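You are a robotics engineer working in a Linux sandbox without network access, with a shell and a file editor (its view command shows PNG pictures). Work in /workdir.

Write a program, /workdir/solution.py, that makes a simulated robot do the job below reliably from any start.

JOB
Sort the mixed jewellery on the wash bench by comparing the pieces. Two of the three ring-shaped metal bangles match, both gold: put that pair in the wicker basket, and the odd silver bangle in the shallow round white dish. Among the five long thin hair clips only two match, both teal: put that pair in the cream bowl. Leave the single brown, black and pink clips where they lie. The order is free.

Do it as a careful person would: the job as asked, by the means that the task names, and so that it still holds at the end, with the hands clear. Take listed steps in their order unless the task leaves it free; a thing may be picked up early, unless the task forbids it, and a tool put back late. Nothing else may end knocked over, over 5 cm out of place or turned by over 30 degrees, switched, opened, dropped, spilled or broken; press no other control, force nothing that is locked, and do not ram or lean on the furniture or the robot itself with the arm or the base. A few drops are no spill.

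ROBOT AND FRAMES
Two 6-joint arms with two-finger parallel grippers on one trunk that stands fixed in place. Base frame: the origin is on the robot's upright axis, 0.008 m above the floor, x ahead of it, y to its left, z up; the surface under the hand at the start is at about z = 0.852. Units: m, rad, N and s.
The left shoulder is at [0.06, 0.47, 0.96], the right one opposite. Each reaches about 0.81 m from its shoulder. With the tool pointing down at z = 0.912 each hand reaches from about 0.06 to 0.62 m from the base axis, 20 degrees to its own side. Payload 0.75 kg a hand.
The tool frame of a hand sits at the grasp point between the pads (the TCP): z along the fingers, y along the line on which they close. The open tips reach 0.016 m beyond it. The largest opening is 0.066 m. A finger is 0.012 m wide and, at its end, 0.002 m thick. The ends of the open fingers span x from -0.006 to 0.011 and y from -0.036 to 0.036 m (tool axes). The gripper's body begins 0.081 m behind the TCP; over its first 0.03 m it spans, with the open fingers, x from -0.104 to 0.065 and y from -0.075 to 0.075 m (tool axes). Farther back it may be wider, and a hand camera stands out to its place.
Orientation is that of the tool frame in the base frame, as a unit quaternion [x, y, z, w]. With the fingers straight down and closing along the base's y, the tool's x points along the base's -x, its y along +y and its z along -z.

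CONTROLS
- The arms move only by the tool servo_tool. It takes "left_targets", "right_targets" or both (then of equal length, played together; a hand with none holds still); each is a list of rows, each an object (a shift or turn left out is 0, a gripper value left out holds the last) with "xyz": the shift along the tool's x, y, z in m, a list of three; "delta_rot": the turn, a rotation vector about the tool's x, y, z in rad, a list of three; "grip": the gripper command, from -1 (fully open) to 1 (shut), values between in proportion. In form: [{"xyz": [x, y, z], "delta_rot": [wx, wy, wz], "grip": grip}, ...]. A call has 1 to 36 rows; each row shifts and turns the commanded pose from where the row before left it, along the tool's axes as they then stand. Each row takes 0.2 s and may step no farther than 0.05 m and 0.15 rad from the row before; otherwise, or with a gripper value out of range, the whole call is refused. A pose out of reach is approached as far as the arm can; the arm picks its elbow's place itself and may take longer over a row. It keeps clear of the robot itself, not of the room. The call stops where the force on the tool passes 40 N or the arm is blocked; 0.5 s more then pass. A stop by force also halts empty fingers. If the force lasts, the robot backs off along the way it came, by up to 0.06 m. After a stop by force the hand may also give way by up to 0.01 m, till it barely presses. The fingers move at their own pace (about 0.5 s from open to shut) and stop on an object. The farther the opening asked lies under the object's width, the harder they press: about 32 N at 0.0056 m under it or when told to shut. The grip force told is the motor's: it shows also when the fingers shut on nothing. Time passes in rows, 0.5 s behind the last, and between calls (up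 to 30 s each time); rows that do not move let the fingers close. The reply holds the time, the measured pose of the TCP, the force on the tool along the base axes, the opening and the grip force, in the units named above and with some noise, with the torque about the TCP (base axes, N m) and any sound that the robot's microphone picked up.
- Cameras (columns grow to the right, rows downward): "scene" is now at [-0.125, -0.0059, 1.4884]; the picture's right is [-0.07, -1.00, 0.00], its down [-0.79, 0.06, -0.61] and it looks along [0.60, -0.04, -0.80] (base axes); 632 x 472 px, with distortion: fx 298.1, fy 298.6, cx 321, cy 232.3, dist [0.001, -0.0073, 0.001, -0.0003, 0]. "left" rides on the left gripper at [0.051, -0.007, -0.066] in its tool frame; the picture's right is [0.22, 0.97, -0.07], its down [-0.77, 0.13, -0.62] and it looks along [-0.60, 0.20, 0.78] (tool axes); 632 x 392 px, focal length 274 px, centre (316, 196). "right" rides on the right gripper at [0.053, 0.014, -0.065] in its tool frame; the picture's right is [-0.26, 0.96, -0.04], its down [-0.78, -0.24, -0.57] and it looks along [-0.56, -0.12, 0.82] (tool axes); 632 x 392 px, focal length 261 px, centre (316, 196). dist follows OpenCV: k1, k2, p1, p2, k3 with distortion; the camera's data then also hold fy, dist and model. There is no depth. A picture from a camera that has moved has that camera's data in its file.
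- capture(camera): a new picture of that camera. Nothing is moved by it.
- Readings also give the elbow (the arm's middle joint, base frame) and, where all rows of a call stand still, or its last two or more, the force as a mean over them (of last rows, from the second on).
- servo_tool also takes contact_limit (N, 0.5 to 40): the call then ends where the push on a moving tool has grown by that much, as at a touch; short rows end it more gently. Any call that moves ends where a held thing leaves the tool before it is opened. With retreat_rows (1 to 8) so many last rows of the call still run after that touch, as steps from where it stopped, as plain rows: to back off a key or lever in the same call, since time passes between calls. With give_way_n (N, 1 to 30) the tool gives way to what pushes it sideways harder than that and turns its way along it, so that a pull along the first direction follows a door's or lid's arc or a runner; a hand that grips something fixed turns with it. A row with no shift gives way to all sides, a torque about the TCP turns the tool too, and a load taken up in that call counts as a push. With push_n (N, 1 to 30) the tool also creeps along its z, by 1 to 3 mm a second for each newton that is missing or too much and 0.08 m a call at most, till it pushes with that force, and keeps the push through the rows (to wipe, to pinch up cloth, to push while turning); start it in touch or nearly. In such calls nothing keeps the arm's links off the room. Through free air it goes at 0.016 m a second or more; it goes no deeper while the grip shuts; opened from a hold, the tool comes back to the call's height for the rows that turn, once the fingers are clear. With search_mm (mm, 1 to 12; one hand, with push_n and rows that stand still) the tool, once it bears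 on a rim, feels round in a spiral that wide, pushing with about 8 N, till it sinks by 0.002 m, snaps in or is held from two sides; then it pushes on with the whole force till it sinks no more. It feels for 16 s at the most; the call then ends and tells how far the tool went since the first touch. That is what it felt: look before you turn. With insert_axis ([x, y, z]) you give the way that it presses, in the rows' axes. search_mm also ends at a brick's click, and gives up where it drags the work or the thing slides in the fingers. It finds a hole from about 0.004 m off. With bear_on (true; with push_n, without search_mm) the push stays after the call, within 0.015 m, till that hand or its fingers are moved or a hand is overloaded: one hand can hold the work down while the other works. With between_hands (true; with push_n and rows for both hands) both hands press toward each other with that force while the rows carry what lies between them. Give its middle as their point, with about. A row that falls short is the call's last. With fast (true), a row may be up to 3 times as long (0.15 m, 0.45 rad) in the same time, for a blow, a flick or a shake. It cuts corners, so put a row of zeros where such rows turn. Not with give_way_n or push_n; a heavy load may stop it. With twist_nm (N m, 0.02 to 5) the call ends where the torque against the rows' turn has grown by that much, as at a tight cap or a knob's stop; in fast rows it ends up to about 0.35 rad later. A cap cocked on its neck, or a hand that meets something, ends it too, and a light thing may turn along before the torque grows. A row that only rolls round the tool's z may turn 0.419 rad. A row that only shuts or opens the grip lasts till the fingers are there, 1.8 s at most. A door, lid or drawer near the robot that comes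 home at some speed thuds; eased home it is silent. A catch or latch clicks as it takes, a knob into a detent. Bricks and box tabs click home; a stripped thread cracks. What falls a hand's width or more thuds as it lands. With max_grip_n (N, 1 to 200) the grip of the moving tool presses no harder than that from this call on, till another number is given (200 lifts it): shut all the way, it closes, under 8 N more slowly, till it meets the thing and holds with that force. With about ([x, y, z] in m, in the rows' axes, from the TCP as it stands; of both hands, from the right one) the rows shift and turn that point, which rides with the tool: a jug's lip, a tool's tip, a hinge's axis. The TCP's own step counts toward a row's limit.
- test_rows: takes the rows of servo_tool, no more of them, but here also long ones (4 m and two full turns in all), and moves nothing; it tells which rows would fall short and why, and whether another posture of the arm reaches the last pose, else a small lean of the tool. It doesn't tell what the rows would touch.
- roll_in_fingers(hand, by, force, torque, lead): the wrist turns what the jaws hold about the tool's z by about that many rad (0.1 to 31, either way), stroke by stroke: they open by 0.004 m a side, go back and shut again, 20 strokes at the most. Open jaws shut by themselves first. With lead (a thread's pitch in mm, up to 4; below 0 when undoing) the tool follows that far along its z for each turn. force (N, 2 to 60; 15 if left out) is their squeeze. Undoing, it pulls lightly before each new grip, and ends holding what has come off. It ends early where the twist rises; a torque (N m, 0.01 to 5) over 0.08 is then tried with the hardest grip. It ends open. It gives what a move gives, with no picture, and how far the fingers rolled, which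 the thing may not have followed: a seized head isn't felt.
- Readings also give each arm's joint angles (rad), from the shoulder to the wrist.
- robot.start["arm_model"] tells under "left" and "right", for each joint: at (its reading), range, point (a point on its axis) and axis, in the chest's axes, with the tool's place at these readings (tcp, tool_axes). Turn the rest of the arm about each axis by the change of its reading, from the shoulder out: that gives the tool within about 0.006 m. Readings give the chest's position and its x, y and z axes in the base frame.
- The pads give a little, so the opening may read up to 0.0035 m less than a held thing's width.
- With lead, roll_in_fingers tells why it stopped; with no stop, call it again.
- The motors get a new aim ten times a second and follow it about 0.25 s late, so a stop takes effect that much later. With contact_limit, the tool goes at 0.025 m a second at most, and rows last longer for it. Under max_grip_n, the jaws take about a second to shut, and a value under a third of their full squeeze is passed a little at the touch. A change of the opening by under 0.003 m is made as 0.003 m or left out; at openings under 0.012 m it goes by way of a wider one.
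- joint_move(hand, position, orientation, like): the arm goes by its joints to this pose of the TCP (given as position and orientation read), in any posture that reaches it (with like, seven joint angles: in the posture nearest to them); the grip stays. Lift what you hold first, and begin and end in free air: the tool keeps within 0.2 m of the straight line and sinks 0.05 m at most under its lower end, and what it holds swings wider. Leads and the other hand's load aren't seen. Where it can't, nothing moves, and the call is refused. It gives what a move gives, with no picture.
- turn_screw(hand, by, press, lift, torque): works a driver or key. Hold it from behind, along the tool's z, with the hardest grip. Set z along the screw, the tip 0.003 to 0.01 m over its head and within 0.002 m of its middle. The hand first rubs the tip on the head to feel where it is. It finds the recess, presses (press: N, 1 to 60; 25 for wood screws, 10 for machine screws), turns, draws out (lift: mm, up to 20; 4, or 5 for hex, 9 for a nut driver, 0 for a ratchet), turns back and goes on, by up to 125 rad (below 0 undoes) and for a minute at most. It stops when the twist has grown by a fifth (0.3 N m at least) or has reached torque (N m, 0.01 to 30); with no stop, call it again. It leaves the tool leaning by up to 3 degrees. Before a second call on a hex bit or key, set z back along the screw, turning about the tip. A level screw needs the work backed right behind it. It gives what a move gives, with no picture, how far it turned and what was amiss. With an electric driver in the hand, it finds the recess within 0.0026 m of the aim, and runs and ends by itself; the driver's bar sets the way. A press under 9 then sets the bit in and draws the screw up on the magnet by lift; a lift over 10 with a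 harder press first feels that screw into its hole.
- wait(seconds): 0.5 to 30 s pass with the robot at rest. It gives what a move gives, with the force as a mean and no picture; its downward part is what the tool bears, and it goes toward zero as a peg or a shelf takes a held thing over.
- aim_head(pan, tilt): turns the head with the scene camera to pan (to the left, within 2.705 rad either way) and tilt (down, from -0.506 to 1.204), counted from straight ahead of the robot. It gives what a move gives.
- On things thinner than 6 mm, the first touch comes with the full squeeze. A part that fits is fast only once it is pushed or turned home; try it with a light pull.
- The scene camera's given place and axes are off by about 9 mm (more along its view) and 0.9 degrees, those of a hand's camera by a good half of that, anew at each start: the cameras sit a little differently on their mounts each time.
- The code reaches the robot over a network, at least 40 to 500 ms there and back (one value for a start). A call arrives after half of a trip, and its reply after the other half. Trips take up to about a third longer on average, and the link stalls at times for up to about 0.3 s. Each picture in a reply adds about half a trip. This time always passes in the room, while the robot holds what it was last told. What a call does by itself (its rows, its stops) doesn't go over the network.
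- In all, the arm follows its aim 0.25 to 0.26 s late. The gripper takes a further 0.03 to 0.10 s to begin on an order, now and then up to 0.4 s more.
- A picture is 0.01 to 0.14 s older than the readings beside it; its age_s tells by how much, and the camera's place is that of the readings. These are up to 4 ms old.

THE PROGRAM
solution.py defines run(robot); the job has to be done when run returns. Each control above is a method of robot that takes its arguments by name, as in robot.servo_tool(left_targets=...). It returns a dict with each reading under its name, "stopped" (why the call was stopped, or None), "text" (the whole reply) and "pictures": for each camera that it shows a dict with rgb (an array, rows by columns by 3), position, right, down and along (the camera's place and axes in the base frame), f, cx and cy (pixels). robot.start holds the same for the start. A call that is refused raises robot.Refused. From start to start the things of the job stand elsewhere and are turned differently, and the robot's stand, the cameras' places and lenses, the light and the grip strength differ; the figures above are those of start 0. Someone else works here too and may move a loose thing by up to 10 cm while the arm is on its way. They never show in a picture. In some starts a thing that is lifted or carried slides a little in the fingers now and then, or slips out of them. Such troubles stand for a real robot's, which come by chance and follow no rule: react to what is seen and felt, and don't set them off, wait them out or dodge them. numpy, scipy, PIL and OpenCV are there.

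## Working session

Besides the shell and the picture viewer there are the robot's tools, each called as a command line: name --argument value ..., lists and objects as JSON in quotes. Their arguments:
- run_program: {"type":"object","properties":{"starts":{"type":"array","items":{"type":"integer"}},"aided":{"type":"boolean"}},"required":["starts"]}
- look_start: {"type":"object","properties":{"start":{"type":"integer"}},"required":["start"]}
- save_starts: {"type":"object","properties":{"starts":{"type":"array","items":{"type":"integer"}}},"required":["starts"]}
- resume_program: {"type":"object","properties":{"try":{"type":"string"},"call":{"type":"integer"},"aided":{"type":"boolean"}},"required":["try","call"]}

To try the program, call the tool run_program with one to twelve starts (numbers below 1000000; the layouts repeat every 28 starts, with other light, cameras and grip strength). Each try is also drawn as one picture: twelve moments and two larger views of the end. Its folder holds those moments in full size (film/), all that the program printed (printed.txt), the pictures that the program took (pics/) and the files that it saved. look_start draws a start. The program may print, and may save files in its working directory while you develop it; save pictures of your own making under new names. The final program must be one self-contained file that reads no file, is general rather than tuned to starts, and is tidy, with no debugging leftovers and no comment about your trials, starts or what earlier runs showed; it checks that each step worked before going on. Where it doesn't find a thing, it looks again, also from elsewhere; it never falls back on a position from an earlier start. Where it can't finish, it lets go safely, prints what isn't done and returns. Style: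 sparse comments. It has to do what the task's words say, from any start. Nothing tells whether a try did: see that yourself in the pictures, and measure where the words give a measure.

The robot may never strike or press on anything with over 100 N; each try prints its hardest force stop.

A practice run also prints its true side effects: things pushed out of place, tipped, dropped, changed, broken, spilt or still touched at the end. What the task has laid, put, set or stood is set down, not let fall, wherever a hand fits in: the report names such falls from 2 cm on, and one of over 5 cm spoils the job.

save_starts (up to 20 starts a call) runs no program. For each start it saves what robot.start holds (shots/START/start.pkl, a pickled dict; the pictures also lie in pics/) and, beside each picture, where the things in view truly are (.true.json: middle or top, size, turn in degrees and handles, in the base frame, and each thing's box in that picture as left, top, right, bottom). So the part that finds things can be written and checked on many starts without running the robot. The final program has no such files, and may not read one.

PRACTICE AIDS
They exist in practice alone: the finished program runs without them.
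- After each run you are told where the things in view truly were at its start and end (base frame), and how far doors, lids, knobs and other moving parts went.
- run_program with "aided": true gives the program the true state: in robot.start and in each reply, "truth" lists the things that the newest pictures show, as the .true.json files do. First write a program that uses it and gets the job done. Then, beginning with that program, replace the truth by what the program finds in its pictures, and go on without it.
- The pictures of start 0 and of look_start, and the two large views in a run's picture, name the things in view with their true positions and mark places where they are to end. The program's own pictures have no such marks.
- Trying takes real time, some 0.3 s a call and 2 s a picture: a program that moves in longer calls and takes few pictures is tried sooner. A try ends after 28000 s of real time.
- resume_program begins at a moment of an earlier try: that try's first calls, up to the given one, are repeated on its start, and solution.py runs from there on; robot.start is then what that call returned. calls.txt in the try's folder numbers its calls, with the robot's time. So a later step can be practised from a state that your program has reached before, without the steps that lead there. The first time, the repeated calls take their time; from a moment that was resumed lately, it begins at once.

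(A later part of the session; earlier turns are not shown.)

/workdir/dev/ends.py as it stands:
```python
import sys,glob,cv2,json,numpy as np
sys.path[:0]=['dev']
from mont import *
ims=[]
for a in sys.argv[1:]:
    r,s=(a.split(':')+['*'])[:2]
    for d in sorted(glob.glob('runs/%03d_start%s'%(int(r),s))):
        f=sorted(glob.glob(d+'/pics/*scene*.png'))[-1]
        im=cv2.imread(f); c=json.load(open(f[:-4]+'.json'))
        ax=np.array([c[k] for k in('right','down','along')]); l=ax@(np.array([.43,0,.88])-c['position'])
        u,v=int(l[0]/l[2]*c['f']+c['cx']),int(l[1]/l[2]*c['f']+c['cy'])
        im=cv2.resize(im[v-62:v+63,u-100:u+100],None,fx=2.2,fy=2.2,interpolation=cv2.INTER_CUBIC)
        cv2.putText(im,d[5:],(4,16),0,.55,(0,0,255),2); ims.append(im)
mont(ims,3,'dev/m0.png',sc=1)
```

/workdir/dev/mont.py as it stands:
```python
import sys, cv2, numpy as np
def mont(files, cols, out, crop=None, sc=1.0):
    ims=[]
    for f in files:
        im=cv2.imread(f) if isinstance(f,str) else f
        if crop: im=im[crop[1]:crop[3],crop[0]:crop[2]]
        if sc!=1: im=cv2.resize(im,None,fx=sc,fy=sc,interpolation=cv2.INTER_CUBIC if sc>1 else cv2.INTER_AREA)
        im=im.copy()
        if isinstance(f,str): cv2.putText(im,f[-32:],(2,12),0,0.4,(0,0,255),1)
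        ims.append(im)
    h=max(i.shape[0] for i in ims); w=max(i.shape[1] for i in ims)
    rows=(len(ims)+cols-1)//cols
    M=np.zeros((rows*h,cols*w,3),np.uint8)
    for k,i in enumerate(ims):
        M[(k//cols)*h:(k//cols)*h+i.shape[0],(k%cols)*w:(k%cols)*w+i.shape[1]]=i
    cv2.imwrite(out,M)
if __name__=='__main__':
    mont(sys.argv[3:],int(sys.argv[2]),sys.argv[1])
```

run_program --starts '[42,70,99,72,46,48,49,51,52,53]' --aided true

```text
start 42: the program ran to its end; ended at 280 s after 285 calls; force stops 0; side effects: none; picture: runs/030_start42/film.png
truly, at the start (base frame, m): bangle middle [0.5, 0.241, 0.875], turned 157.0 degrees; guest basket top [0.42, 0.064, 0.875], turned 2.0 degrees; bangle middle [0.349, 0.207, 0.875], turned 91.0 degrees; hair clip middle [0.37, -0.272, 0.871], turned -78.0 degrees; salts bowl top [0.365, -0.101, 0.874], turned 180.0 degrees; hair clip middle [0.321, -0.226, 0.871], turned -97.0 degrees; bangle middle [0.527, -0.123, 0.875], turned 46.0 degrees; spare soap dish top [0.608, 0.025, 0.874], turned -103.0 degrees; hair clip middle [0.449, -0.379, 0.871], turned 59.0 degrees; hair clip middle [0.504, 0.431, 0.871], turned 46.0 degrees; hair clip middle [0.283, -0.206, 0.871], turned 91.0 degrees; salts bowl middle [0.365, -0.101, 0.896], turned 180.0 degrees; hair clip jaw middle [0.321, -0.223, 0.879], turned to -0.0 degrees (shut 0.0, open 19.0); hair clip jaw middle [0.284, -0.209, 0.879], turned to -0.0 degrees (shut 0.0, open 19.0); hair clip jaw middle [0.37, -0.269, 0.879], turned to -0.0 degrees (shut 0.0, open 19.0); guest basket middle [0.42, 0.064, 0.893], turned 2.0 degrees
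truly, at the end (base frame, m): bangle middle [0.462, 0.068, 0.881], turned 177.0 degrees; guest basket top [0.42, 0.064, 0.875], turned 2.0 degrees; bangle middle [0.383, 0.044, 0.881], turned 109.0 degrees; salts bowl top [0.369, -0.103, 0.874], turned -177.0 degrees; hair clip middle [0.366, -0.108, 0.891], turned -90.0 degrees; bangle middle [0.604, 0.027, 0.88], turned 54.0 degrees; spare soap dish top [0.608, 0.025, 0.874], turned -103.0 degrees; hair clip middle [0.449, -0.379, 0.871], turned 59.0 degrees; hair clip middle [0.504, 0.431, 0.871], turned 46.0 degrees; hair clip middle [0.283, -0.206, 0.871], turned 91.0 degrees; hair clip jaw middle [0.448, -0.382, 0.879], turned to -0.0 degrees (shut 0.0, open 19.0); hand lotion pump middle [0.574, -0.512, 1.036], slid to -0.0 (shut 0.0, open 0.013); hair clip jaw middle [0.502, 0.429, 0.879], turned to -0.0 degrees (shut 0.0, open 19.0); hair clip jaw middle [0.284, -0.209, 0.879], turned to -0.0 degrees (shut 0.0, open 19.0); pot lid middle [0.536, -0.348, 0.914], turned -96.0 degrees; hand lotion bottle middle [0.574, -0.503, 0.94], turned -6.0 degrees
truly, parts that move: hair clip jaw turns from 0 (shut) to 19 (open) degrees: -0 at the start, -0 to -0 on the way, -0 at the end; hair clip jaw turns from 0 (shut) to 19 (open) degrees: -0 at the start, -0 to -0 on the way, -0 at the end; hair clip jaw turns from 0 (shut) to 19 (open) degrees: -0 at the start, -0 to -0 on the way, -0 at the end; hair clip jaw turns from 0 (shut) to 19 (open) degrees: -0 at the start, -0 to -0 on the way, -0 at the end; hair clip jaw turns from 0 (shut) to 19 (open) degrees: -0 at the start, -0 to -0 on the way, -0 at the end; hand lotion pump slides from 0 (shut) to 13 (open) mm: -0 at the start, -0 to -0 on the way, -0 at the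 end; soap blanks drawer slides from 0 (shut) to 328 (open) mm: 0 at the start, 0 to 0 on the way, 0 at the end; hair clip jaw turns from 0 (shut) to 19 (open) degrees: -0 at the start, -0 to -0 on the way, -0 at the end
All five pieces are sorted.

start 70: the program ran to its end; ended at 302 s after 288 calls; force stops 0; side effects: none; picture: runs/030_start70/film.png
truly, at the start (base frame, m): bangle middle [0.5, 0.241, 0.875], turned 157.0 degrees; guest basket top [0.42, 0.064, 0.875], turned 2.0 degrees; bangle middle [0.349, 0.207, 0.875], turned 91.0 degrees; hair clip middle [0.37, -0.272, 0.871], turned -78.0 degrees; salts bowl top [0.365, -0.101, 0.874], turned 180.0 degrees; hair clip middle [0.321, -0.226, 0.871], turned -97.0 degrees; bangle middle [0.527, -0.123, 0.875], turned 46.0 degrees; spare soap dish top [0.608, 0.025, 0.874], turned -103.0 degrees; hair clip middle [0.449, -0.379, 0.871], turned 59.0 degrees; hair clip middle [0.283, -0.206, 0.871], turned 91.0 degrees; salts bowl middle [0.365, -0.101, 0.896], turned 180.0 degrees; hair clip jaw middle [0.284, -0.209, 0.879], turned to -0.0 degrees (shut 0.0, open 19.0); hair clip jaw middle [0.321, -0.223, 0.879], turned to -0.0 degrees (shut 0.0, open 19.0); guest basket middle [0.42, 0.064, 0.893], turned 2.0 degrees; hair clip jaw middle [0.37, -0.269, 0.879], turned to -0.0 degrees (shut 0.0, open 19.0); hair clip jaw middle [0.448, -0.382, 0.879], turned to -0.0 degrees (shut 0.0, open 19.0)
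truly, at the end (base frame, m): bangle middle [0.459, 0.073, 0.881], turned -174.0 degrees; guest basket top [0.42, 0.064, 0.875], turned 2.0 degrees; bangle middle [0.388, 0.045, 0.881], turned 110.0 degrees; salts bowl top [0.357, -0.1, 0.874], turned -175.0 degrees; hair clip middle [0.355, -0.105, 0.89], turned -86.0 degrees; bangle middle [0.605, 0.026, 0.88], turned 62.0 degrees; spare soap dish top [0.608, 0.025, 0.874], turned -104.0 degrees; hair clip middle [0.449, -0.379, 0.871], turned 59.0 degrees; hair clip middle [0.283, -0.206, 0.871], turned 91.0 degrees; hair clip jaw middle [0.448, -0.382, 0.879], turned to -0.0 degrees (shut 0.0, open 19.0); hand lotion pump middle [0.574, -0.512, 1.036], slid to -0.0 (shut 0.0, open 0.013); hair clip jaw middle [0.502, 0.429, 0.879], turned to -0.0 degrees (shut 0.0, open 19.0); hair clip jaw middle [0.284, -0.209, 0.879], turned to -0.0 degrees (shut 0.0, open 19.0); pot lid middle [0.536, -0.348, 0.914], turned -96.0 degrees; hand lotion bottle middle [0.574, -0.503, 0.94], turned -6.0 degrees; hand balm pot middle [0.536, -0.348, 0.892], turned -96.0 degrees
truly, parts that move: hair clip jaw turns from 0 (shut) to 19 (open) degrees: -0 at the start, -0 to -0 on the way, -0 at the end; hair clip jaw turns from 0 (shut) to 19 (open) degrees: -0 at the start, -0 to -0 on the way, -0 at the end; hair clip jaw turns from 0 (shut) to 19 (open) degrees: -0 at the start, -0 to -0 on the way, -0 at the end; hair clip jaw turns from 0 (shut) to 19 (open) degrees: -0 at the start, -0 to -0 on the way, -0 at the end; hair clip jaw turns from 0 (shut) to 19 (open) degrees: -0 at the start, -0 to -0 on the way, -0 at the end; hand lotion pump slides from 0 (shut) to 13 (open) mm: -0 at the start, -0 to -0 on the way, -0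 at the end; hair clip jaw turns from 0 (shut) to 19 (open) degrees: -0 at the start, -0 to -0 on the way, -0 at the end; soap blanks drawer slides from 0 (shut) to 328 (open) mm: 0 at the start, 0 to 0 on the way, 0 at the end
All five pieces are sorted.

start 99: the program ran to its end; ended at 299 s after 263 calls; force stops 0; side effects: none; picture: runs/030_start99/film.png
truly, at the start (base frame, m): bangle middle [0.463, 0.304, 0.862], turned -84.0 degrees; guest basket top [0.395, 0.111, 0.862], turned -6.0 degrees; bangle middle [0.32, 0.267, 0.862], turned 101.0 degrees; hair clip middle [0.557, -0.111, 0.858], turned -68.0 degrees; salts bowl top [0.455, -0.089, 0.861], turned -67.0 degrees; hair clip middle [0.51, -0.275, 0.858], turned 129.0 degrees; bangle middle [0.581, -0.03, 0.862], turned -80.0 degrees; spare soap dish top [0.611, 0.071, 0.86], turned -67.0 degrees; hair clip middle [0.54, -0.382, 0.858], turned -90.0 degrees; hair clip middle [0.334, 0.326, 0.858], turned -18.0 degrees; hair clip middle [0.359, -0.089, 0.858], turned -69.0 degrees; hair clip jaw middle [0.358, -0.086, 0.865], turned to -0.0 degrees (shut 0.0, open 19.0); guest basket middle [0.395, 0.111, 0.881], turned -6.0 degrees; salts bowl middle [0.455, -0.089, 0.882], turned -67.0 degrees; hair clip jaw middle [0.331, 0.327, 0.865], turned to -0.0 degrees (shut 0.0, open 19.0); hair clip jaw middle [0.556, -0.109, 0.865], turned to -0.0 degrees (shut 0.0, open 19.0)
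truly, at the end (base frame, m): bangle middle [0.356, 0.102, 0.868], turned -108.0 degrees; guest basket top [0.395, 0.111, 0.862], turned -6.0 degrees; bangle middle [0.442, 0.114, 0.868], turned 87.0 degrees; hair clip middle [0.441, -0.086, 0.891], turned -121.0 degrees; salts bowl top [0.448, -0.088, 0.861], turned -72.0 degrees; hair clip middle [0.448, -0.09, 0.881], turned 148.0 degrees; bangle middle [0.613, 0.073, 0.867], turned -56.0 degrees; spare soap dish top [0.611, 0.071, 0.86], turned -67.0 degrees; hair clip middle [0.54, -0.382, 0.858], turned -90.0 degrees; hair clip middle [0.334, 0.326, 0.858], turned -18.0 degrees; hair clip middle [0.359, -0.089, 0.858], turned -69.0 degrees; hair clip jaw middle [0.331, 0.327, 0.865], turned to -0.0 degrees (shut 0.0, open 19.0); hair clip jaw middle [0.54, -0.379, 0.865], turned to -0.0 degrees (shut 0.0, open 19.0); wooden spatula middle [0.54, 0.426, 0.858], turned -80.0 degrees; cleaning sponge middle [0.548, 0.629, 0.874]; face mask cup middle [0.608, 0.404, 0.886], turned -84.0 degrees
truly, parts that move: hair clip jaw turns from 0 (shut) to 19 (open) degrees: -0 at the start, -0 to -0 on the way, -0 at the end; hair clip jaw turns from 0 (shut) to 19 (open) degrees: -0 at the start, -0 to -0 on the way, -0 at the end; hair clip jaw turns from 0 (shut) to 19 (open) degrees: -0 at the start, -0 to -0 on the way, -0 at the end; hair clip jaw turns from 0 (shut) to 19 (open) degrees: -0 at the start, -0 to -0 on the way, -0 at the end; hair clip jaw turns from 0 (shut) to 19 (open) degrees: -0 at the start, -0 to -0 on the way, -0 at the end; hair clip jaw turns from 0 (shut) to 19 (open) degrees: -0 at the start, -0 to -0 on the way, -0 at the end; soap blanks drawer slides from 0 (shut) to 328 (open) mm: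 0 at the start, 0 to 0 on the way, 0 at the end; oils drawer slides from 0 (shut) to 328 (open) mm: 0 at the start, 0 to 0 on the way, 0 at the end
All five pieces are sorted.

start 72: the program ran to its end; ended at 326 s after 271 calls; force stops 0; side effects: none; picture: runs/030_start72/film.png
truly, at the start (base frame, m): bangle middle [0.405, 0.333, 0.875], turned 41.0 degrees; guest basket top [0.336, 0.143, 0.875], turned 5.0 degrees; bangle middle [0.282, 0.358, 0.875], turned -89.0 degrees; hair clip middle [0.377, -0.153, 0.871], turned -21.0 degrees; salts bowl top [0.386, -0.065, 0.874], turned -94.0 degrees; hair clip middle [0.311, -0.251, 0.871], turned 87.0 degrees; bangle middle [0.542, -0.02, 0.875], turned -159.0 degrees; spare soap dish top [0.575, 0.108, 0.873], turned -82.0 degrees; hair clip middle [0.402, 0.478, 0.871], turned -31.0 degrees; hair clip middle [0.311, -0.12, 0.871], turned -93.0 degrees; hair clip jaw middle [0.312, -0.117, 0.878], turned to -0.0 degrees (shut 0.0, open 19.0); guest basket middle [0.336, 0.143, 0.895], turned 5.0 degrees; salts bowl middle [0.386, -0.065, 0.896], turned -94.0 degrees; hair clip jaw middle [0.374, -0.152, 0.878], turned to -0.0 degrees (shut 0.0, open 19.0); hair clip jaw middle [0.311, -0.254, 0.878], turned to -0.0 degrees (shut 0.0, open 19.0); hair clip jaw middle [0.432, -0.297, 0.878], turned to -0.0 degrees (shut 0.0, open 19.0)
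truly, at the end (base frame, m): bangle middle [0.373, 0.163, 0.881], turned 104.0 degrees; guest basket top [0.337, 0.143, 0.875], turned 5.0 degrees; bangle middle [0.3, 0.133, 0.881], turned -121.0 degrees; hair clip middle [0.397, -0.057, 0.9], turned -77.0 degrees; salts bowl top [0.384, -0.068, 0.874], turned -92.0 degrees; hair clip middle [0.382, -0.068, 0.895], turned 75.0 degrees; bangle middle [0.578, 0.109, 0.88], turned -133.0 degrees; spare soap dish top [0.575, 0.108, 0.873], turned -82.0 degrees; hair clip middle [0.429, -0.295, 0.871], turned 147.0 degrees; hair clip middle [0.402, 0.478, 0.871], turned -31.0 degrees; hair clip middle [0.311, -0.12, 0.871], turned -93.0 degrees; hair clip jaw middle [0.4, 0.479, 0.878], turned to -0.0 degrees (shut 0.0, open 19.0); wooden spatula middle [0.488, 0.469, 0.871], turned -80.0 degrees; hair clip jaw middle [0.432, -0.297, 0.878], turned to -0.0 degrees (shut 0.0, open 19.0); face mask cup middle [0.556, 0.445, 0.899], turned -84.0 degrees; guest basket middle [0.337, 0.143, 0.895], turned 5.0 degrees
truly, parts that move: hair clip jaw turns from 0 (shut) to 19 (open) degrees: -0 at the start, -0 to -0 on the way, -0 at the end; hair clip jaw turns from 0 (shut) to 19 (open) degrees: -0 at the start, -0 to -0 on the way, -0 at the end; hair clip jaw turns from 0 (shut) to 19 (open) degrees: -0 at the start, -0 to -0 on the way, -0 at the end; hair clip jaw turns from 0 (shut) to 19 (open) degrees: -0 at the start, -0 to -0 on the way, -0 at the end; hair clip jaw turns from 0 (shut) to 19 (open) degrees: -0 at the start, -0 to -0 on the way, -0 at the end; soap blanks drawer slides from 0 (shut) to 328 (open) mm: 0 at the start, 0 to 0 on the way, 0 at the end; oils drawer slides from 0 (shut) to 328 (open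) mm: 0 at the start, 0 to 0 on the way, 0 at the end; hair clip jaw turns from 0 (shut) to 19 (open) degrees: -0 at the start, -0 to -0 on the way, -0 at the end
All five pieces are sorted.

start 46: the program ran to its end; ended at 319 s after 296 calls; force stops 0; side effects: none; picture: runs/030_start46/film.png
truly, at the start (base frame, m): bangle middle [0.439, 0.328, 0.862], turned 7.0 degrees; guest basket top [0.37, 0.154, 0.862], turned 180.0 degrees; bangle middle [0.35, 0.309, 0.862], turned 75.0 degrees; hair clip middle [0.405, -0.281, 0.857], turned 88.0 degrees; salts bowl top [0.413, -0.07, 0.86], turned -113.0 degrees; hair clip middle [0.27, -0.249, 0.857], turned -5.0 degrees; bangle middle [0.537, -0.033, 0.862], turned 16.0 degrees; spare soap dish top [0.563, 0.085, 0.86], turned -83.0 degrees; hair clip middle [0.371, -0.309, 0.857], turned -120.0 degrees; hair clip middle [0.39, 0.414, 0.857], turned -123.0 degrees; hair clip middle [0.287, -0.099, 0.857], turned -129.0 degrees; guest basket middle [0.37, 0.154, 0.883], turned 180.0 degrees; hair clip jaw middle [0.289, -0.096, 0.865], turned to -0.0 degrees (shut 0.0, open 19.0); salts bowl middle [0.413, -0.07, 0.882], turned -113.0 degrees; hair clip jaw middle [0.267, -0.248, 0.865], turned to -0.0 degrees (shut 0.0, open 19.0); hair clip jaw middle [0.392, 0.417, 0.865], turned to -0.0 degrees (shut 0.0, open 19.0)
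truly, at the end (base frame, m): bangle middle [0.326, 0.136, 0.868], turned 15.0 degrees; guest basket top [0.369, 0.154, 0.862], turned 179.0 degrees; bangle middle [0.408, 0.16, 0.868], turned 96.0 degrees; hair clip middle [0.406, -0.072, 0.894], turned 84.0 degrees; salts bowl top [0.413, -0.07, 0.86], turned -113.0 degrees; bangle middle [0.563, 0.082, 0.867], turned 98.0 degrees; spare soap dish top [0.563, 0.085, 0.86], turned -83.0 degrees; hair clip middle [0.373, -0.305, 0.857], turned -104.0 degrees; hair clip middle [0.39, 0.414, 0.857], turned -123.0 degrees; hair clip middle [0.287, -0.099, 0.857], turned -129.0 degrees; hair clip jaw middle [0.392, 0.417, 0.865], turned to -0.0 degrees (shut 0.0, open 19.0); hair clip jaw middle [0.374, -0.302, 0.865], turned to -0.0 degrees (shut 0.0, open 19.0); hand lotion pump middle [0.579, -0.464, 1.022], slid to -0.0 (shut 0.0, open 0.013); monday lid middle [0.508, -0.588, 0.873], turned to -0.0 degrees (shut 0.0, open 120.0); hand lotion bottle middle [0.579, -0.455, 0.926], turned -5.0 degrees; tuesday lid middle [0.508, -0.609, 0.873], turned to -0.0 degrees (shut 0.0, open 120.0)
truly, parts that move: hair clip jaw turns from 0 (shut) to 19 (open) degrees: -0 at the start, -0 to -0 on the way, -0 at the end; hair clip jaw turns from 0 (shut) to 19 (open) degrees: -0 at the start, -0 to -0 on the way, -0 at the end; hair clip jaw turns from 0 (shut) to 19 (open) degrees: -0 at the start, -0 to -0 on the way, -0 at the end; hair clip jaw turns from 0 (shut) to 19 (open) degrees: -0 at the start, -0 to -0 on the way, -0 at the end; hair clip jaw turns from 0 (shut) to 19 (open) degrees: -0 at the start, -0 to -0 on the way, -0 at the end; hand lotion pump slides from 0 (shut) to 13 (open) mm: -0 at the start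, -0 to -0 on the way, -0 at the end; soap blanks drawer slides from 0 (shut) to 328 (open) mm: 0 at the start, 0 to 0 on the way, 0 at the end; hair clip jaw turns from 0 (shut) to 19 (open) degrees: -0 at the start, -0 to -0 on the way, -0 at the end
All five pieces are sorted.

start 48: the program ran to its end; ended at 261 s after 263 calls; force stops 0; side effects: none; picture: runs/030_start48/film.png
truly, at the start (base frame, m): bangle middle [0.422, 0.256, 0.86], turned -108.0 degrees; guest basket top [0.37, 0.1, 0.86], turned -164.0 degrees; bangle middle [0.316, 0.337, 0.86], turned 138.0 degrees; hair clip middle [0.461, -0.19, 0.855], turned 5.0 degrees; salts bowl top [0.372, -0.097, 0.858], turned 124.0 degrees; hair clip middle [0.361, -0.29, 0.855], turned -169.0 degrees; bangle middle [0.507, -0.086, 0.86], turned -172.0 degrees; spare soap dish top [0.576, 0.089, 0.858], turned -102.0 degrees; hair clip middle [0.465, -0.247, 0.855], turned 62.0 degrees; hair clip middle [0.42, 0.435, 0.855], turned 7.0 degrees; hair clip middle [0.291, -0.19, 0.855], turned 59.0 degrees; salts bowl middle [0.372, -0.097, 0.879], turned 124.0 degrees; guest basket middle [0.37, 0.1, 0.878], turned -164.0 degrees; hair clip jaw middle [0.29, -0.192, 0.862], turned to -0.0 degrees (shut 0.0, open 19.0); hair clip jaw middle [0.459, -0.19, 0.862], turned to -0.0 degrees (shut 0.0, open 19.0); hair clip jaw middle [0.364, -0.29, 0.862], turned to -0.0 degrees (shut 0.0, open 19.0)
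truly, at the end (base frame, m): bangle middle [0.344, 0.074, 0.866], turned -143.0 degrees; guest basket top [0.371, 0.1, 0.86], turned -164.0 degrees; bangle middle [0.411, 0.119, 0.866], turned 112.0 degrees; hair clip middle [0.363, -0.094, 0.885], turned 13.0 degrees; salts bowl top [0.365, -0.101, 0.858], turned 119.0 degrees; hair clip middle [0.359, -0.102, 0.876], turned -140.0 degrees; bangle middle [0.574, 0.088, 0.865], turned -95.0 degrees; spare soap dish top [0.576, 0.089, 0.858], turned -102.0 degrees; hair clip middle [0.465, -0.247, 0.855], turned 62.0 degrees; hair clip middle [0.42, 0.435, 0.855], turned 7.0 degrees; hair clip middle [0.291, -0.19, 0.855], turned 59.0 degrees; hair clip jaw middle [0.417, 0.434, 0.862], turned to -0.0 degrees (shut 0.0, open 19.0); wooden spatula middle [0.501, 0.411, 0.855], turned -81.0 degrees; hair clip jaw middle [0.29, -0.192, 0.862], turned to -0.0 degrees (shut 0.0, open 19.0); hair clip jaw middle [0.464, -0.249, 0.862], turned to -0.0 degrees (shut 0.0, open 19.0); cleaning sponge middle [0.515, 0.613, 0.871]
truly, parts that move: hair clip jaw turns from 0 (shut) to 19 (open) degrees: -0 at the start, -0 to -0 on the way, -0 at the end; hair clip jaw turns from 0 (shut) to 19 (open) degrees: -0 at the start, -0 to -0 on the way, -0 at the end; hair clip jaw turns from 0 (shut) to 19 (open) degrees: -0 at the start, -0 to -0 on the way, -0 at the end; hair clip jaw turns from 0 (shut) to 19 (open) degrees: -0 at the start, -0 to -0 on the way, -0 at the end; hair clip jaw turns from 0 (shut) to 19 (open) degrees: -0 at the start, -0 to -0 on the way, -0 at the end; soap blanks drawer slides from 0 (shut) to 328 (open) mm: 0 at the start, 0 to 0 on the way, 0 at the end; hair clip jaw turns from 0 (shut)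 to 19 (open) degrees: -0 at the start, -0 to -0 on the way, -0 at the end; wax drawer slides from 0 (shut) to 328 (open) mm: 0 at the start, 0 to 0 on the way, 0 at the end
All five pieces are sorted.

start 49: the program ran to its end; ended at 262 s after 250 calls; force stops 0; side effects: none; picture: runs/030_start49/film.png
truly, at the start (base frame, m): bangle middle [0.448, 0.204, 0.861], turned -1.0 degrees; guest basket top [0.381, 0.064, 0.861], turned 1.0 degrees; bangle middle [0.331, 0.259, 0.861], turned 36.0 degrees; hair clip middle [0.35, -0.214, 0.857], turned 164.0 degrees; salts bowl top [0.356, -0.11, 0.86], turned -98.0 degrees; hair clip middle [0.364, -0.26, 0.857], turned -155.0 degrees; bangle middle [0.506, -0.083, 0.861], turned 43.0 degrees; spare soap dish top [0.572, 0.026, 0.86], turned -90.0 degrees; hair clip middle [0.344, -0.442, 0.857], turned 157.0 degrees; hair clip middle [0.303, 0.436, 0.857], turned -62.0 degrees; hair clip middle [0.266, -0.079, 0.857], turned 98.0 degrees; hair clip jaw middle [0.266, -0.082, 0.864], turned to -0.0 degrees (shut 0.0, open 19.0); salts bowl middle [0.356, -0.11, 0.881], turned -98.0 degrees; guest basket middle [0.381, 0.064, 0.879], turned 1.0 degrees; hair clip jaw middle [0.352, -0.215, 0.864], turned to -0.0 degrees (shut 0.0, open 19.0); hair clip jaw middle [0.366, -0.259, 0.864], turned to -0.0 degrees (shut 0.0, open 19.0)
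truly, at the end (base frame, m): bangle middle [0.419, 0.073, 0.867], turned 43.0 degrees; guest basket top [0.38, 0.063, 0.861], turned 1.0 degrees; bangle middle [0.34, 0.053, 0.867], turned 7.0 degrees; hair clip middle [0.363, -0.112, 0.885], turned 126.0 degrees; salts bowl top [0.361, -0.114, 0.86], turned -101.0 degrees; hair clip middle [0.357, -0.116, 0.875], turned -139.0 degrees; bangle middle [0.576, 0.024, 0.866], turned 52.0 degrees; spare soap dish top [0.572, 0.026, 0.86], turned -90.0 degrees; hair clip middle [0.344, -0.442, 0.857], turned 157.0 degrees; hair clip middle [0.303, 0.436, 0.857], turned -62.0 degrees; hair clip middle [0.266, -0.079, 0.857], turned 98.0 degrees; hair clip jaw middle [0.302, 0.439, 0.864], turned to -0.0 degrees (shut 0.0, open 19.0); hair clip jaw middle [0.346, -0.444, 0.864], turned to -0.0 degrees (shut 0.0, open 19.0); hand lotion pump middle [0.574, -0.492, 1.022], slid to -0.0 (shut 0.0, open 0.013); pot lid middle [0.523, -0.332, 0.9], turned -92.0 degrees; hand balm pot middle [0.523, -0.332, 0.878], turned -92.0 degrees
truly, parts that move: hair clip jaw turns from 0 (shut) to 19 (open) degrees: -0 at the start, -0 to -0 on the way, -0 at the end; hair clip jaw turns from 0 (shut) to 19 (open) degrees: -0 at the start, -0 to -0 on the way, -0 at the end; hair clip jaw turns from 0 (shut) to 19 (open) degrees: -0 at the start, -0 to -0 on the way, -0 at the end; hair clip jaw turns from 0 (shut) to 19 (open) degrees: -0 at the start, -0 to -0 on the way, -0 at the end; hair clip jaw turns from 0 (shut) to 19 (open) degrees: -0 at the start, -0 to -0 on the way, -0 at the end; hand lotion pump slides from 0 (shut) to 13 (open) mm: -0 at the start, -0 to -0 on the way, -0 at the end; soap blanks drawer slides from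 0 (shut) to 328 (open) mm: 0 at the start, 0 to 0 on the way, 0 at the end; hair clip jaw turns from 0 (shut) to 19 (open) degrees: -0 at the start, -0 to -0 on the way, -0 at the end
All five pieces are sorted.

start 51: the program ran to its end; ended at 276 s after 249 calls; force stops 0; side effects: none; picture: runs/030_start51/film.png
truly, at the start (base frame, m): bangle middle [0.407, 0.185, 0.865], turned -102.0 degrees; guest basket top [0.357, 0.023, 0.865], turned 0.0 degrees; bangle middle [0.328, 0.159, 0.865], turned -80.0 degrees; hair clip middle [0.457, -0.199, 0.86], turned -95.0 degrees; salts bowl top [0.349, -0.16, 0.863], turned -112.0 degrees; hair clip middle [0.407, -0.298, 0.86], turned 5.0 degrees; bangle middle [0.516, -0.108, 0.865], turned -78.0 degrees; spare soap dish top [0.568, 0.012, 0.863], turned -77.0 degrees; hair clip middle [0.399, -0.342, 0.86], turned -154.0 degrees; hair clip middle [0.378, 0.439, 0.86], turned -107.0 degrees; hair clip middle [0.254, -0.253, 0.86], turned 89.0 degrees; salts bowl middle [0.349, -0.16, 0.885], turned -112.0 degrees; guest basket middle [0.357, 0.023, 0.885], turned 0.0 degrees; hair clip jaw middle [0.254, -0.255, 0.868], turned to -0.0 degrees (shut 0.0, open 19.0); hair clip jaw middle [0.457, -0.196, 0.868], turned to -0.0 degrees (shut 0.0, open 19.0); hair clip jaw middle [0.404, -0.298, 0.868], turned to -0.0 degrees (shut 0.0, open 19.0)
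truly, at the end (base frame, m): bangle middle [0.324, 0.008, 0.871], turned -155.0 degrees; guest basket top [0.357, 0.023, 0.865], turned 0.0 degrees; bangle middle [0.408, 0.031, 0.871], turned -58.0 degrees; hair clip middle [0.344, -0.165, 0.897], turned -75.0 degrees; salts bowl top [0.351, -0.161, 0.863], turned -117.0 degrees; hair clip middle [0.351, -0.16, 0.885], turned 11.0 degrees; bangle middle [0.569, 0.016, 0.87], turned -74.0 degrees; spare soap dish top [0.568, 0.012, 0.863], turned -77.0 degrees; hair clip middle [0.399, -0.342, 0.86], turned -154.0 degrees; hair clip middle [0.378, 0.439, 0.86], turned -107.0 degrees; hair clip middle [0.254, -0.253, 0.86], turned 89.0 degrees; hair clip jaw middle [0.378, 0.442, 0.868], turned to -0.0 degrees (shut 0.0, open 19.0); hair clip jaw middle [0.402, -0.34, 0.868], turned to -0.0 degrees (shut 0.0, open 19.0); hair clip jaw middle [0.254, -0.255, 0.868], turned to -0.0 degrees (shut 0.0, open 19.0); hand lotion pump middle [0.563, -0.518, 1.025], slid to -0.0 (shut 0.0, open 0.013); pot lid middle [0.511, -0.359, 0.899], turned -91.0 degrees
truly, parts that move: hair clip jaw turns from 0 (shut) to 19 (open) degrees: -0 at the start, -0 to -0 on the way, -0 at the end; hair clip jaw turns from 0 (shut) to 19 (open) degrees: -0 at the start, -0 to -0 on the way, -0 at the end; hair clip jaw turns from 0 (shut) to 19 (open) degrees: -0 at the start, -0 to -0 on the way, -0 at the end; hair clip jaw turns from 0 (shut) to 19 (open) degrees: -0 at the start, -0 to -0 on the way, -0 at the end; hair clip jaw turns from 0 (shut) to 19 (open) degrees: -0 at the start, -0 to -0 on the way, -0 at the end; hand lotion pump slides from 0 (shut) to 13 (open) mm: -0 at the start, -0 to -0 on the way, -0 at the end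; soap blanks drawer slides from 0 (shut) to 328 (open) mm: 0 at the start, 0 to 0 on the way, 0 at the end; hair clip jaw turns from 0 (shut) to 19 (open) degrees: -0 at the start, -0 to -0 on the way, -0 at the end
All five pieces are sorted.

start 52: the program ran to its end; ended at 230 s after 232 calls; force stops 0; side effects: none; picture: runs/030_start52/film.png
truly, at the start (base frame, m): bangle middle [0.469, 0.383, 0.866], turned 161.0 degrees; guest basket top [0.395, 0.167, 0.867], turned -11.0 degrees; bangle middle [0.309, 0.351, 0.866], turned 162.0 degrees; hair clip middle [0.481, -0.18, 0.862], turned 91.0 degrees; salts bowl top [0.406, -0.028, 0.865], turned 0.0 degrees; hair clip middle [0.4, -0.16, 0.862], turned -160.0 degrees; bangle middle [0.526, -0.03, 0.866], turned -59.0 degrees; spare soap dish top [0.59, 0.141, 0.865], turned -98.0 degrees; hair clip middle [0.381, -0.226, 0.862], turned 40.0 degrees; hair clip middle [0.408, 0.493, 0.862], turned 127.0 degrees; hair clip middle [0.319, -0.029, 0.862], turned -108.0 degrees; hair clip jaw middle [0.32, -0.026, 0.869], turned to -0.0 degrees (shut 0.0, open 19.0); salts bowl middle [0.406, -0.028, 0.886], turned 0.0 degrees; guest basket middle [0.395, 0.167, 0.887], turned -11.0 degrees; hair clip jaw middle [0.403, -0.159, 0.869], turned to -0.0 degrees (shut 0.0, open 19.0); hair clip jaw middle [0.379, -0.228, 0.869], turned to -0.0 degrees (shut 0.0, open 19.0)
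truly, at the end (base frame, m): bangle middle [0.357, 0.182, 0.873], turned -142.0 degrees; guest basket top [0.395, 0.167, 0.867], turned -11.0 degrees; bangle middle [0.444, 0.161, 0.873], turned 144.0 degrees; salts bowl top [0.405, -0.025, 0.865], turned -2.0 degrees; hair clip middle [0.395, -0.021, 0.894], turned -110.0 degrees; bangle middle [0.593, 0.137, 0.871], turned -3.0 degrees; spare soap dish top [0.59, 0.141, 0.865], turned -98.0 degrees; hair clip middle [0.381, -0.226, 0.862], turned 40.0 degrees; hair clip middle [0.408, 0.493, 0.862], turned 127.0 degrees; hair clip middle [0.319, -0.029, 0.862], turned -108.0 degrees; hair clip jaw middle [0.41, 0.491, 0.869], turned to -0.0 degrees (shut 0.0, open 19.0); hair clip jaw middle [0.379, -0.228, 0.869], turned to -0.0 degrees (shut 0.0, open 19.0); hand lotion pump middle [0.594, -0.391, 1.027], slid to -0.0 (shut 0.0, open 0.013); monday lid middle [0.532, -0.519, 0.878], turned to -0.0 degrees (shut 0.0, open 120.0); tuesday lid middle [0.533, -0.54, 0.878], turned to -0.0 degrees (shut 0.0, open 120.0); wooden spatula middle [0.537, 0.489, 0.862], turned -87.0 degrees
truly, parts that move: hair clip jaw turns from 0 (shut) to 19 (open) degrees: -0 at the start, -0 to -0 on the way, -0 at the end; hair clip jaw turns from 0 (shut) to 19 (open) degrees: -0 at the start, -0 to -0 on the way, -0 at the end; hair clip jaw turns from 0 (shut) to 19 (open) degrees: -0 at the start, -0 to -0 on the way, -0 at the end; hair clip jaw turns from 0 (shut) to 19 (open) degrees: -0 at the start, -0 to -0 on the way, -0 at the end; hand lotion pump slides from 0 (shut) to 13 (open) mm: -0 at the start, -0 to -0 on the way, -0 at the end; monday lid turns from 0 (shut) to 120 (open) degrees: -0 at the start, -0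 to -0 on the way, -0 at the end; tuesday lid turns from 0 (shut) to 120 (open) degrees: -0 at the start, -0 to -0 on the way, -0 at the end; hair clip jaw turns from 0 (shut) to 19 (open) degrees: -0 at the start, -0 to -0 on the way, -0 at the end
All five pieces are sorted.

start 53: the program ran to its end; ended at 252 s after 247 calls; force stops 0; side effects: none; picture: runs/030_start53/film.png
truly, at the start (base frame, m): bangle middle [0.508, 0.327, 0.866], turned -50.0 degrees; guest basket top [0.378, 0.022, 0.866], turned 174.0 degrees; bangle middle [0.492, 0.186, 0.866], turned 64.0 degrees; hair clip middle [0.45, -0.275, 0.862], turned -32.0 degrees; salts bowl top [0.394, -0.163, 0.865], turned -82.0 degrees; hair clip middle [0.293, -0.293, 0.862], turned 76.0 degrees; bangle middle [0.532, -0.218, 0.866], turned -97.0 degrees; spare soap dish top [0.597, -0.048, 0.865], turned -96.0 degrees; hair clip middle [0.358, -0.513, 0.862], turned -161.0 degrees; hair clip middle [0.384, 0.397, 0.862], turned 19.0 degrees; hair clip middle [0.317, -0.17, 0.862], turned -99.0 degrees; hair clip jaw middle [0.318, -0.167, 0.869], turned to -0.0 degrees (shut 0.0, open 19.0); salts bowl middle [0.394, -0.163, 0.887], turned -82.0 degrees; guest basket middle [0.378, 0.022, 0.884], turned 174.0 degrees; hair clip jaw middle [0.292, -0.296, 0.869], turned to -0.0 degrees (shut 0.0, open 19.0); hair clip jaw middle [0.448, -0.273, 0.869], turned to -0.0 degrees (shut 0.0, open 19.0)
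truly, at the end (base frame, m): bangle middle [0.337, 0.012, 0.872], turned -109.0 degrees; guest basket top [0.378, 0.021, 0.866], turned 174.0 degrees; bangle middle [0.417, 0.001, 0.872], turned 57.0 degrees; hair clip middle [0.392, -0.174, 0.898], turned -14.0 degrees; salts bowl top [0.394, -0.166, 0.865], turned -79.0 degrees; hair clip middle [0.397, -0.165, 0.886], turned 78.0 degrees; bangle middle [0.599, -0.051, 0.871], turned -94.0 degrees; spare soap dish top [0.596, -0.048, 0.865], turned -96.0 degrees; hair clip middle [0.358, -0.513, 0.862], turned -161.0 degrees; hair clip middle [0.384, 0.397, 0.862], turned 19.0 degrees; hair clip middle [0.317, -0.17, 0.862], turned -99.0 degrees; hair clip jaw middle [0.361, -0.512, 0.869], turned to -0.0 degrees (shut 0.0, open 19.0); hair clip jaw middle [0.381, 0.396, 0.869], turned to -0.0 degrees (shut 0.0, open 19.0); pot lid middle [0.551, -0.393, 0.904], turned -95.0 degrees; hair clip jaw middle [0.388, -0.173, 0.904], turned to -0.0 degrees (shut 0.0, open 19.0); hair clip jaw middle [0.318, -0.167, 0.869], turned to -0.0 degrees (shut 0.0, open 19.0)
truly, parts that move: hair clip jaw turns from 0 (shut) to 19 (open) degrees: -0 at the start, -0 to -0 on the way, -0 at the end; hair clip jaw turns from 0 (shut) to 19 (open) degrees: -0 at the start, -0 to -0 on the way, -0 at the end; hair clip jaw turns from 0 (shut) to 19 (open) degrees: -0 at the start, -0 to -0 on the way, -0 at the end; hair clip jaw turns from 0 (shut) to 19 (open) degrees: -0 at the start, -0 to -0 on the way, -0 at the end; hair clip jaw turns from 0 (shut) to 19 (open) degrees: -0 at the start, -0 to -0 on the way, -0 at the end; hair clip jaw turns from 0 (shut) to 19 (open) degrees: -0 at the start, -0 to -0 on the way, -0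 at the end; soap blanks drawer slides from 0 (shut) to 328 (open) mm: 0 at the start, 0 to 0 on the way, 0 at the end; wax drawer slides from 0 (shut) to 328 (open) mm: 0 at the start, 0 to 0 on the way, 0 at the end
All five pieces are sorted.
```

```bash
cd /workdir && cp -r src src_v16; python3 dev/ends.py 30; python3 dev/brief.py 30:42 30:70 30:46 30:72; grep -v '    \.\|scene$\| ncc\|calibrate\|survey' runs/030_start46/dev.txt | awk '$1>100 && $1<260' | sed 's/ k1.00//g; s/  */ /g' | cut -c1-200 | grep -v line_up
```

```text
== runs/030_start42
7 gold 0.349,0.219 l p0 r0 c0.15 .83 .86 T-1,0,0 shut6 rel0.3 set0,1,0 .80
57 gold 0.506,0.253 l p20 r0 c0.51 .87 .81 .81 T-1,0,5 shut6 rel0.2 set0,0,-2 .76
108 teal 0.328,-0.231 r p0 r0 c1.98 .82
112 teal 0.328,-0.231 r p0 r0 c1.97 .78 .52 give@117.6
122 teal 0.379,-0.278 r p0 r0 c0.65 .80
131 teal 0.312,-0.283 r p0 r0 c1.01 .69
135 teal 0.312,-0.280 r p0 r0 c1.07 .79 .74 .81 T1,-1,0 shut12 rel0.5 rim-8,5,-1(0.51) set0,0,0 cov1.2
175 silver 0.538,-0.123 r p41 r0 c7.60 .73 .71 .64 T1,2,-3 shut4 rel6.1 rim-1,-3,-7(0.57) set2,-3,1 .62
227 teal 0.379,-0.280 r p10 r0 c4.10 .73
233 teal 0.379,-0.270 r p0 r0 c4.17 .76 .72 .73 T0,1,1 shut12 rel3.6 rim-3,5,-6(0.40) set0,1,1 cov2.6
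== runs/030_start70
7 gold 0.347,0.202 l p0 r0 c0.18 .86 .89 T-2,0,1 shut4 rel0.3 set0,-2,2 .74
54 gold 0.499,0.234 l p20 r0 c0.60 .87 .80 .78 T-2,0,3 shut4 rel0.3 set1,0,-2 .71
108 teal 0.320,-0.228 r p-10 r8 c3.88 .79
112 teal 0.320,-0.228 r p-10 r8 c3.89 .80 .65 .69 T-1,-1,-3 shut12 rel1.1 rim-2,-2,-9(0.38) set0,0,-1 cov1.3
156 teal 0.369,-0.275 r p0 r0 c4.26 .83 .57 .73 .68 T-1,1,1 shut12 rel3.9 rim-2,-5,-2(0.59) nccbowl0.42 setNO0,0,33 rel3.5 rim-4,-2,0(0.53) set2,1,1 cov2.4
224 silver 0.524,-0.128 r p41 r0 c6.98 .80
229 silver 0.531,-0.133 r p47 r0 c7.04 .75
236 silver 0.531,-0.137 r p41 r0 c5.69 .73
240 silver 0.535,-0.137 r p47 r0 c7.04 .68 .66 T2,2,-3 shut5 rel4.7 rim-5,-18,-4(0.45) set0,5,17 NONE .78
== runs/030_start46
7 gold 0.335,0.310 l p0 r0 c0.15 .85 .76 .79 .83 T-2,-1,5 shut4 rel0.1 set0,0,-3 .69
66 gold 0.424,0.329 l p0 r0 c0.20 .84 .89 .88 T1,0,2 shut7 rel0.2 set1,0,-1 .74
122 teal 0.259,-0.246 r p0 r0 c1.10 .61 .72 T0,-1,-2 shut12 rel1.0 rim-2,0,-4(0.58) set0,0,0 cov1.2
170 teal 0.398,-0.280 r p0 r0 c7.50 .76 .58 .63 T0,2,11 shut0
210 teal 0.412,-0.279 r p-10 r0 c7.57 .52 .47 .59 T0,0,-2 shut12 rel3.5 rim0,2,1(0.68) set0,1,1 cov2.7
265 silver 0.527,-0.029 l p28 r16 c6.63 .86 .81 T2,-4,6 shut4 rel2.8 rim-4,4,0(0.72) set0,0,-3 .81
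== runs/030_start72
7 gold 0.299,0.354 l p0 r0 c0.08 .89 .74 .79 T-2,-1,5 shut4 rel0.1 set-1,0,-4 .81
55 gold 0.422,0.328 l p0 r0 c0.35 .82 .79 T0,0,1 shut4 rel0.3 set0,0,0 .75
103 teal 0.326,-0.260 r p0 r0 c1.01 .81
108 teal 0.326,-0.260 r p0 r0 c1.01 .85 .70 .75 T0,-1,2 shut12 rel0.9 rim-4,-6,-3(0.38) set0,1,-1 cov1.3
153 teal 0.390,-0.159 r p20 r-8 c9.37 .81
174 teal 0.377,-0.155 r p-20 r16 c11.0 .80
197 teal 0.387,-0.155 r p20 r-8 c10.2 .74 .65 .71 T2,-2,7 shut12 rel3.5 rim0,0,4(0.51) set0,1,1 cov2.8
263 silver 0.560,-0.026 l p35 r8 c4.1 .83 .73 T1,0,-4 shut8 rel2.4 rim0,4,-6(0.69) set0,-1,0 .71
 114.9 set True [ 0.0007 0.0003 -0.0008] 0.0067
 119.4 pic 19 left {ngle 0.314,0.143,0.003 y15 t0} {ngle 0.396,0.167,0.003 y96 t0}
 119.4 spot <silver 0.306,0.137,0.004 y0 s0.74 t0.05>
 122.1 grasp <teal 0.259,-0.246,0.000 y176 s0.82 t0.01> right 0 0 0.032 1.109 bowl
 126.1 pic 21 right {clip 0.262,-0.240,-0.003 y-5 t0}
 126.1 spot <teal 0.266,-0.239,0.000 y174 s0.61 t-0.11>
 128.8 pic 22 right {clip 0.254,-0.247,-0.003 y-5 t0}
 128.8 spot <teal 0.258,-0.244,0.000 y175 s0.72 t-0.11>
 139.0 touch [ 0.0005 -0.0006 -0.002 ]
 148.9 shut 0.0118
 150.1 release 1.039 [0. 0. 0.028] [0. 8.]
 153.9 pic 25 right {clip 0.398,-0.072,0.059 y0 t9} {bowl 0.398,-0.070,-0.003 y-113 t0}
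 153.9 rim [-0.0015 -0.0005 -0.0035] 0.5834
 162.8 set True [0.0005 0.0001 0. ] 0.0118
 167.3 pic 27 right {clip 0.399,-0.071,0.021 y3 t2} {bowl 0.399,-0.069,-0.001 y-113 t0}
 167.3 cover 1.25
 170.5 grasp <teal 0.398,-0.280,0.000 y91 s0.81 t0.01> right 0 0 0.023 7.503 bowl
 176.5 pic 29 right {clip 0.390,-0.279,-0.003 y88 t0} {clip 0.356,-0.307,-0.003 y-120 t0}
 176.5 spot <teal 0.397,-0.283,0.000 y87 s0.76 t-0.10>
 179.1 pic 30 right {clip 0.391,-0.276,-0.003 y88 t0} {clip 0.357,-0.304,-0.003 y-120 t0}
 179.1 spot <teal 0.395,-0.275,0.000 y88 s0.58 t-0.10>
 182.1 pic 31 right {clip 0.394,-0.281,-0.003 y88 t0} {clip 0.360,-0.309,-0.003 y-120 t0}
 182.1 spot <teal 0.398,-0.280,0.000 y88 s0.63 t-0.10>
 188.6 touch [0.0005 0.0018 0.0108]
 203.4 shut 0
 210.7 grasp <teal 0.412,-0.279,0.000 y86 s0.82 t0.01> right -10 0 0.023 7.572 bowl
 216.9 pic 33 right {clip 0.403,-0.279,-0.003 y82 t0} {clip 0.357,-0.303,-0.003 y-104 t0}
 216.9 spot <teal 0.412,-0.283,0.000 y81 s0.52 t-0.10>
 220.4 pic 34 right {clip 0.404,-0.275,-0.003 y82 t0} {clip 0.358,-0.299,-0.003 y-104 t0}
 220.4 spot <teal 0.408,-0.276,0.000 y82 s0.47 t-0.10>
 223.3 pic 35 right {clip 0.408,-0.278,-0.003 y82 t0} {clip 0.362,-0.302,-0.003 y-104 t0}
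 223.3 spot <teal 0.413,-0.279,0.000 y81 s0.59 t-0.10>
 233.5 touch [ 0.0003 0.0003 -0.0019]
 243.1 shut 0.0118
 244.4 release 3.519 [-0.011 0. 0.0397] [ 1.9805 -8. ]
 248.0 pic 38 right {clip 0.391,-0.072,0.066 y91 t7} {clip 0.399,-0.070,0.020 y3 t2} {bowl 0.399,-0.068,-0.002 y-113 t0}
 248.0 rim [0. 0.002 0.001] 0.6811
 257.0 set True [-0.0005 0.0006 0.0006] 0.0118
```

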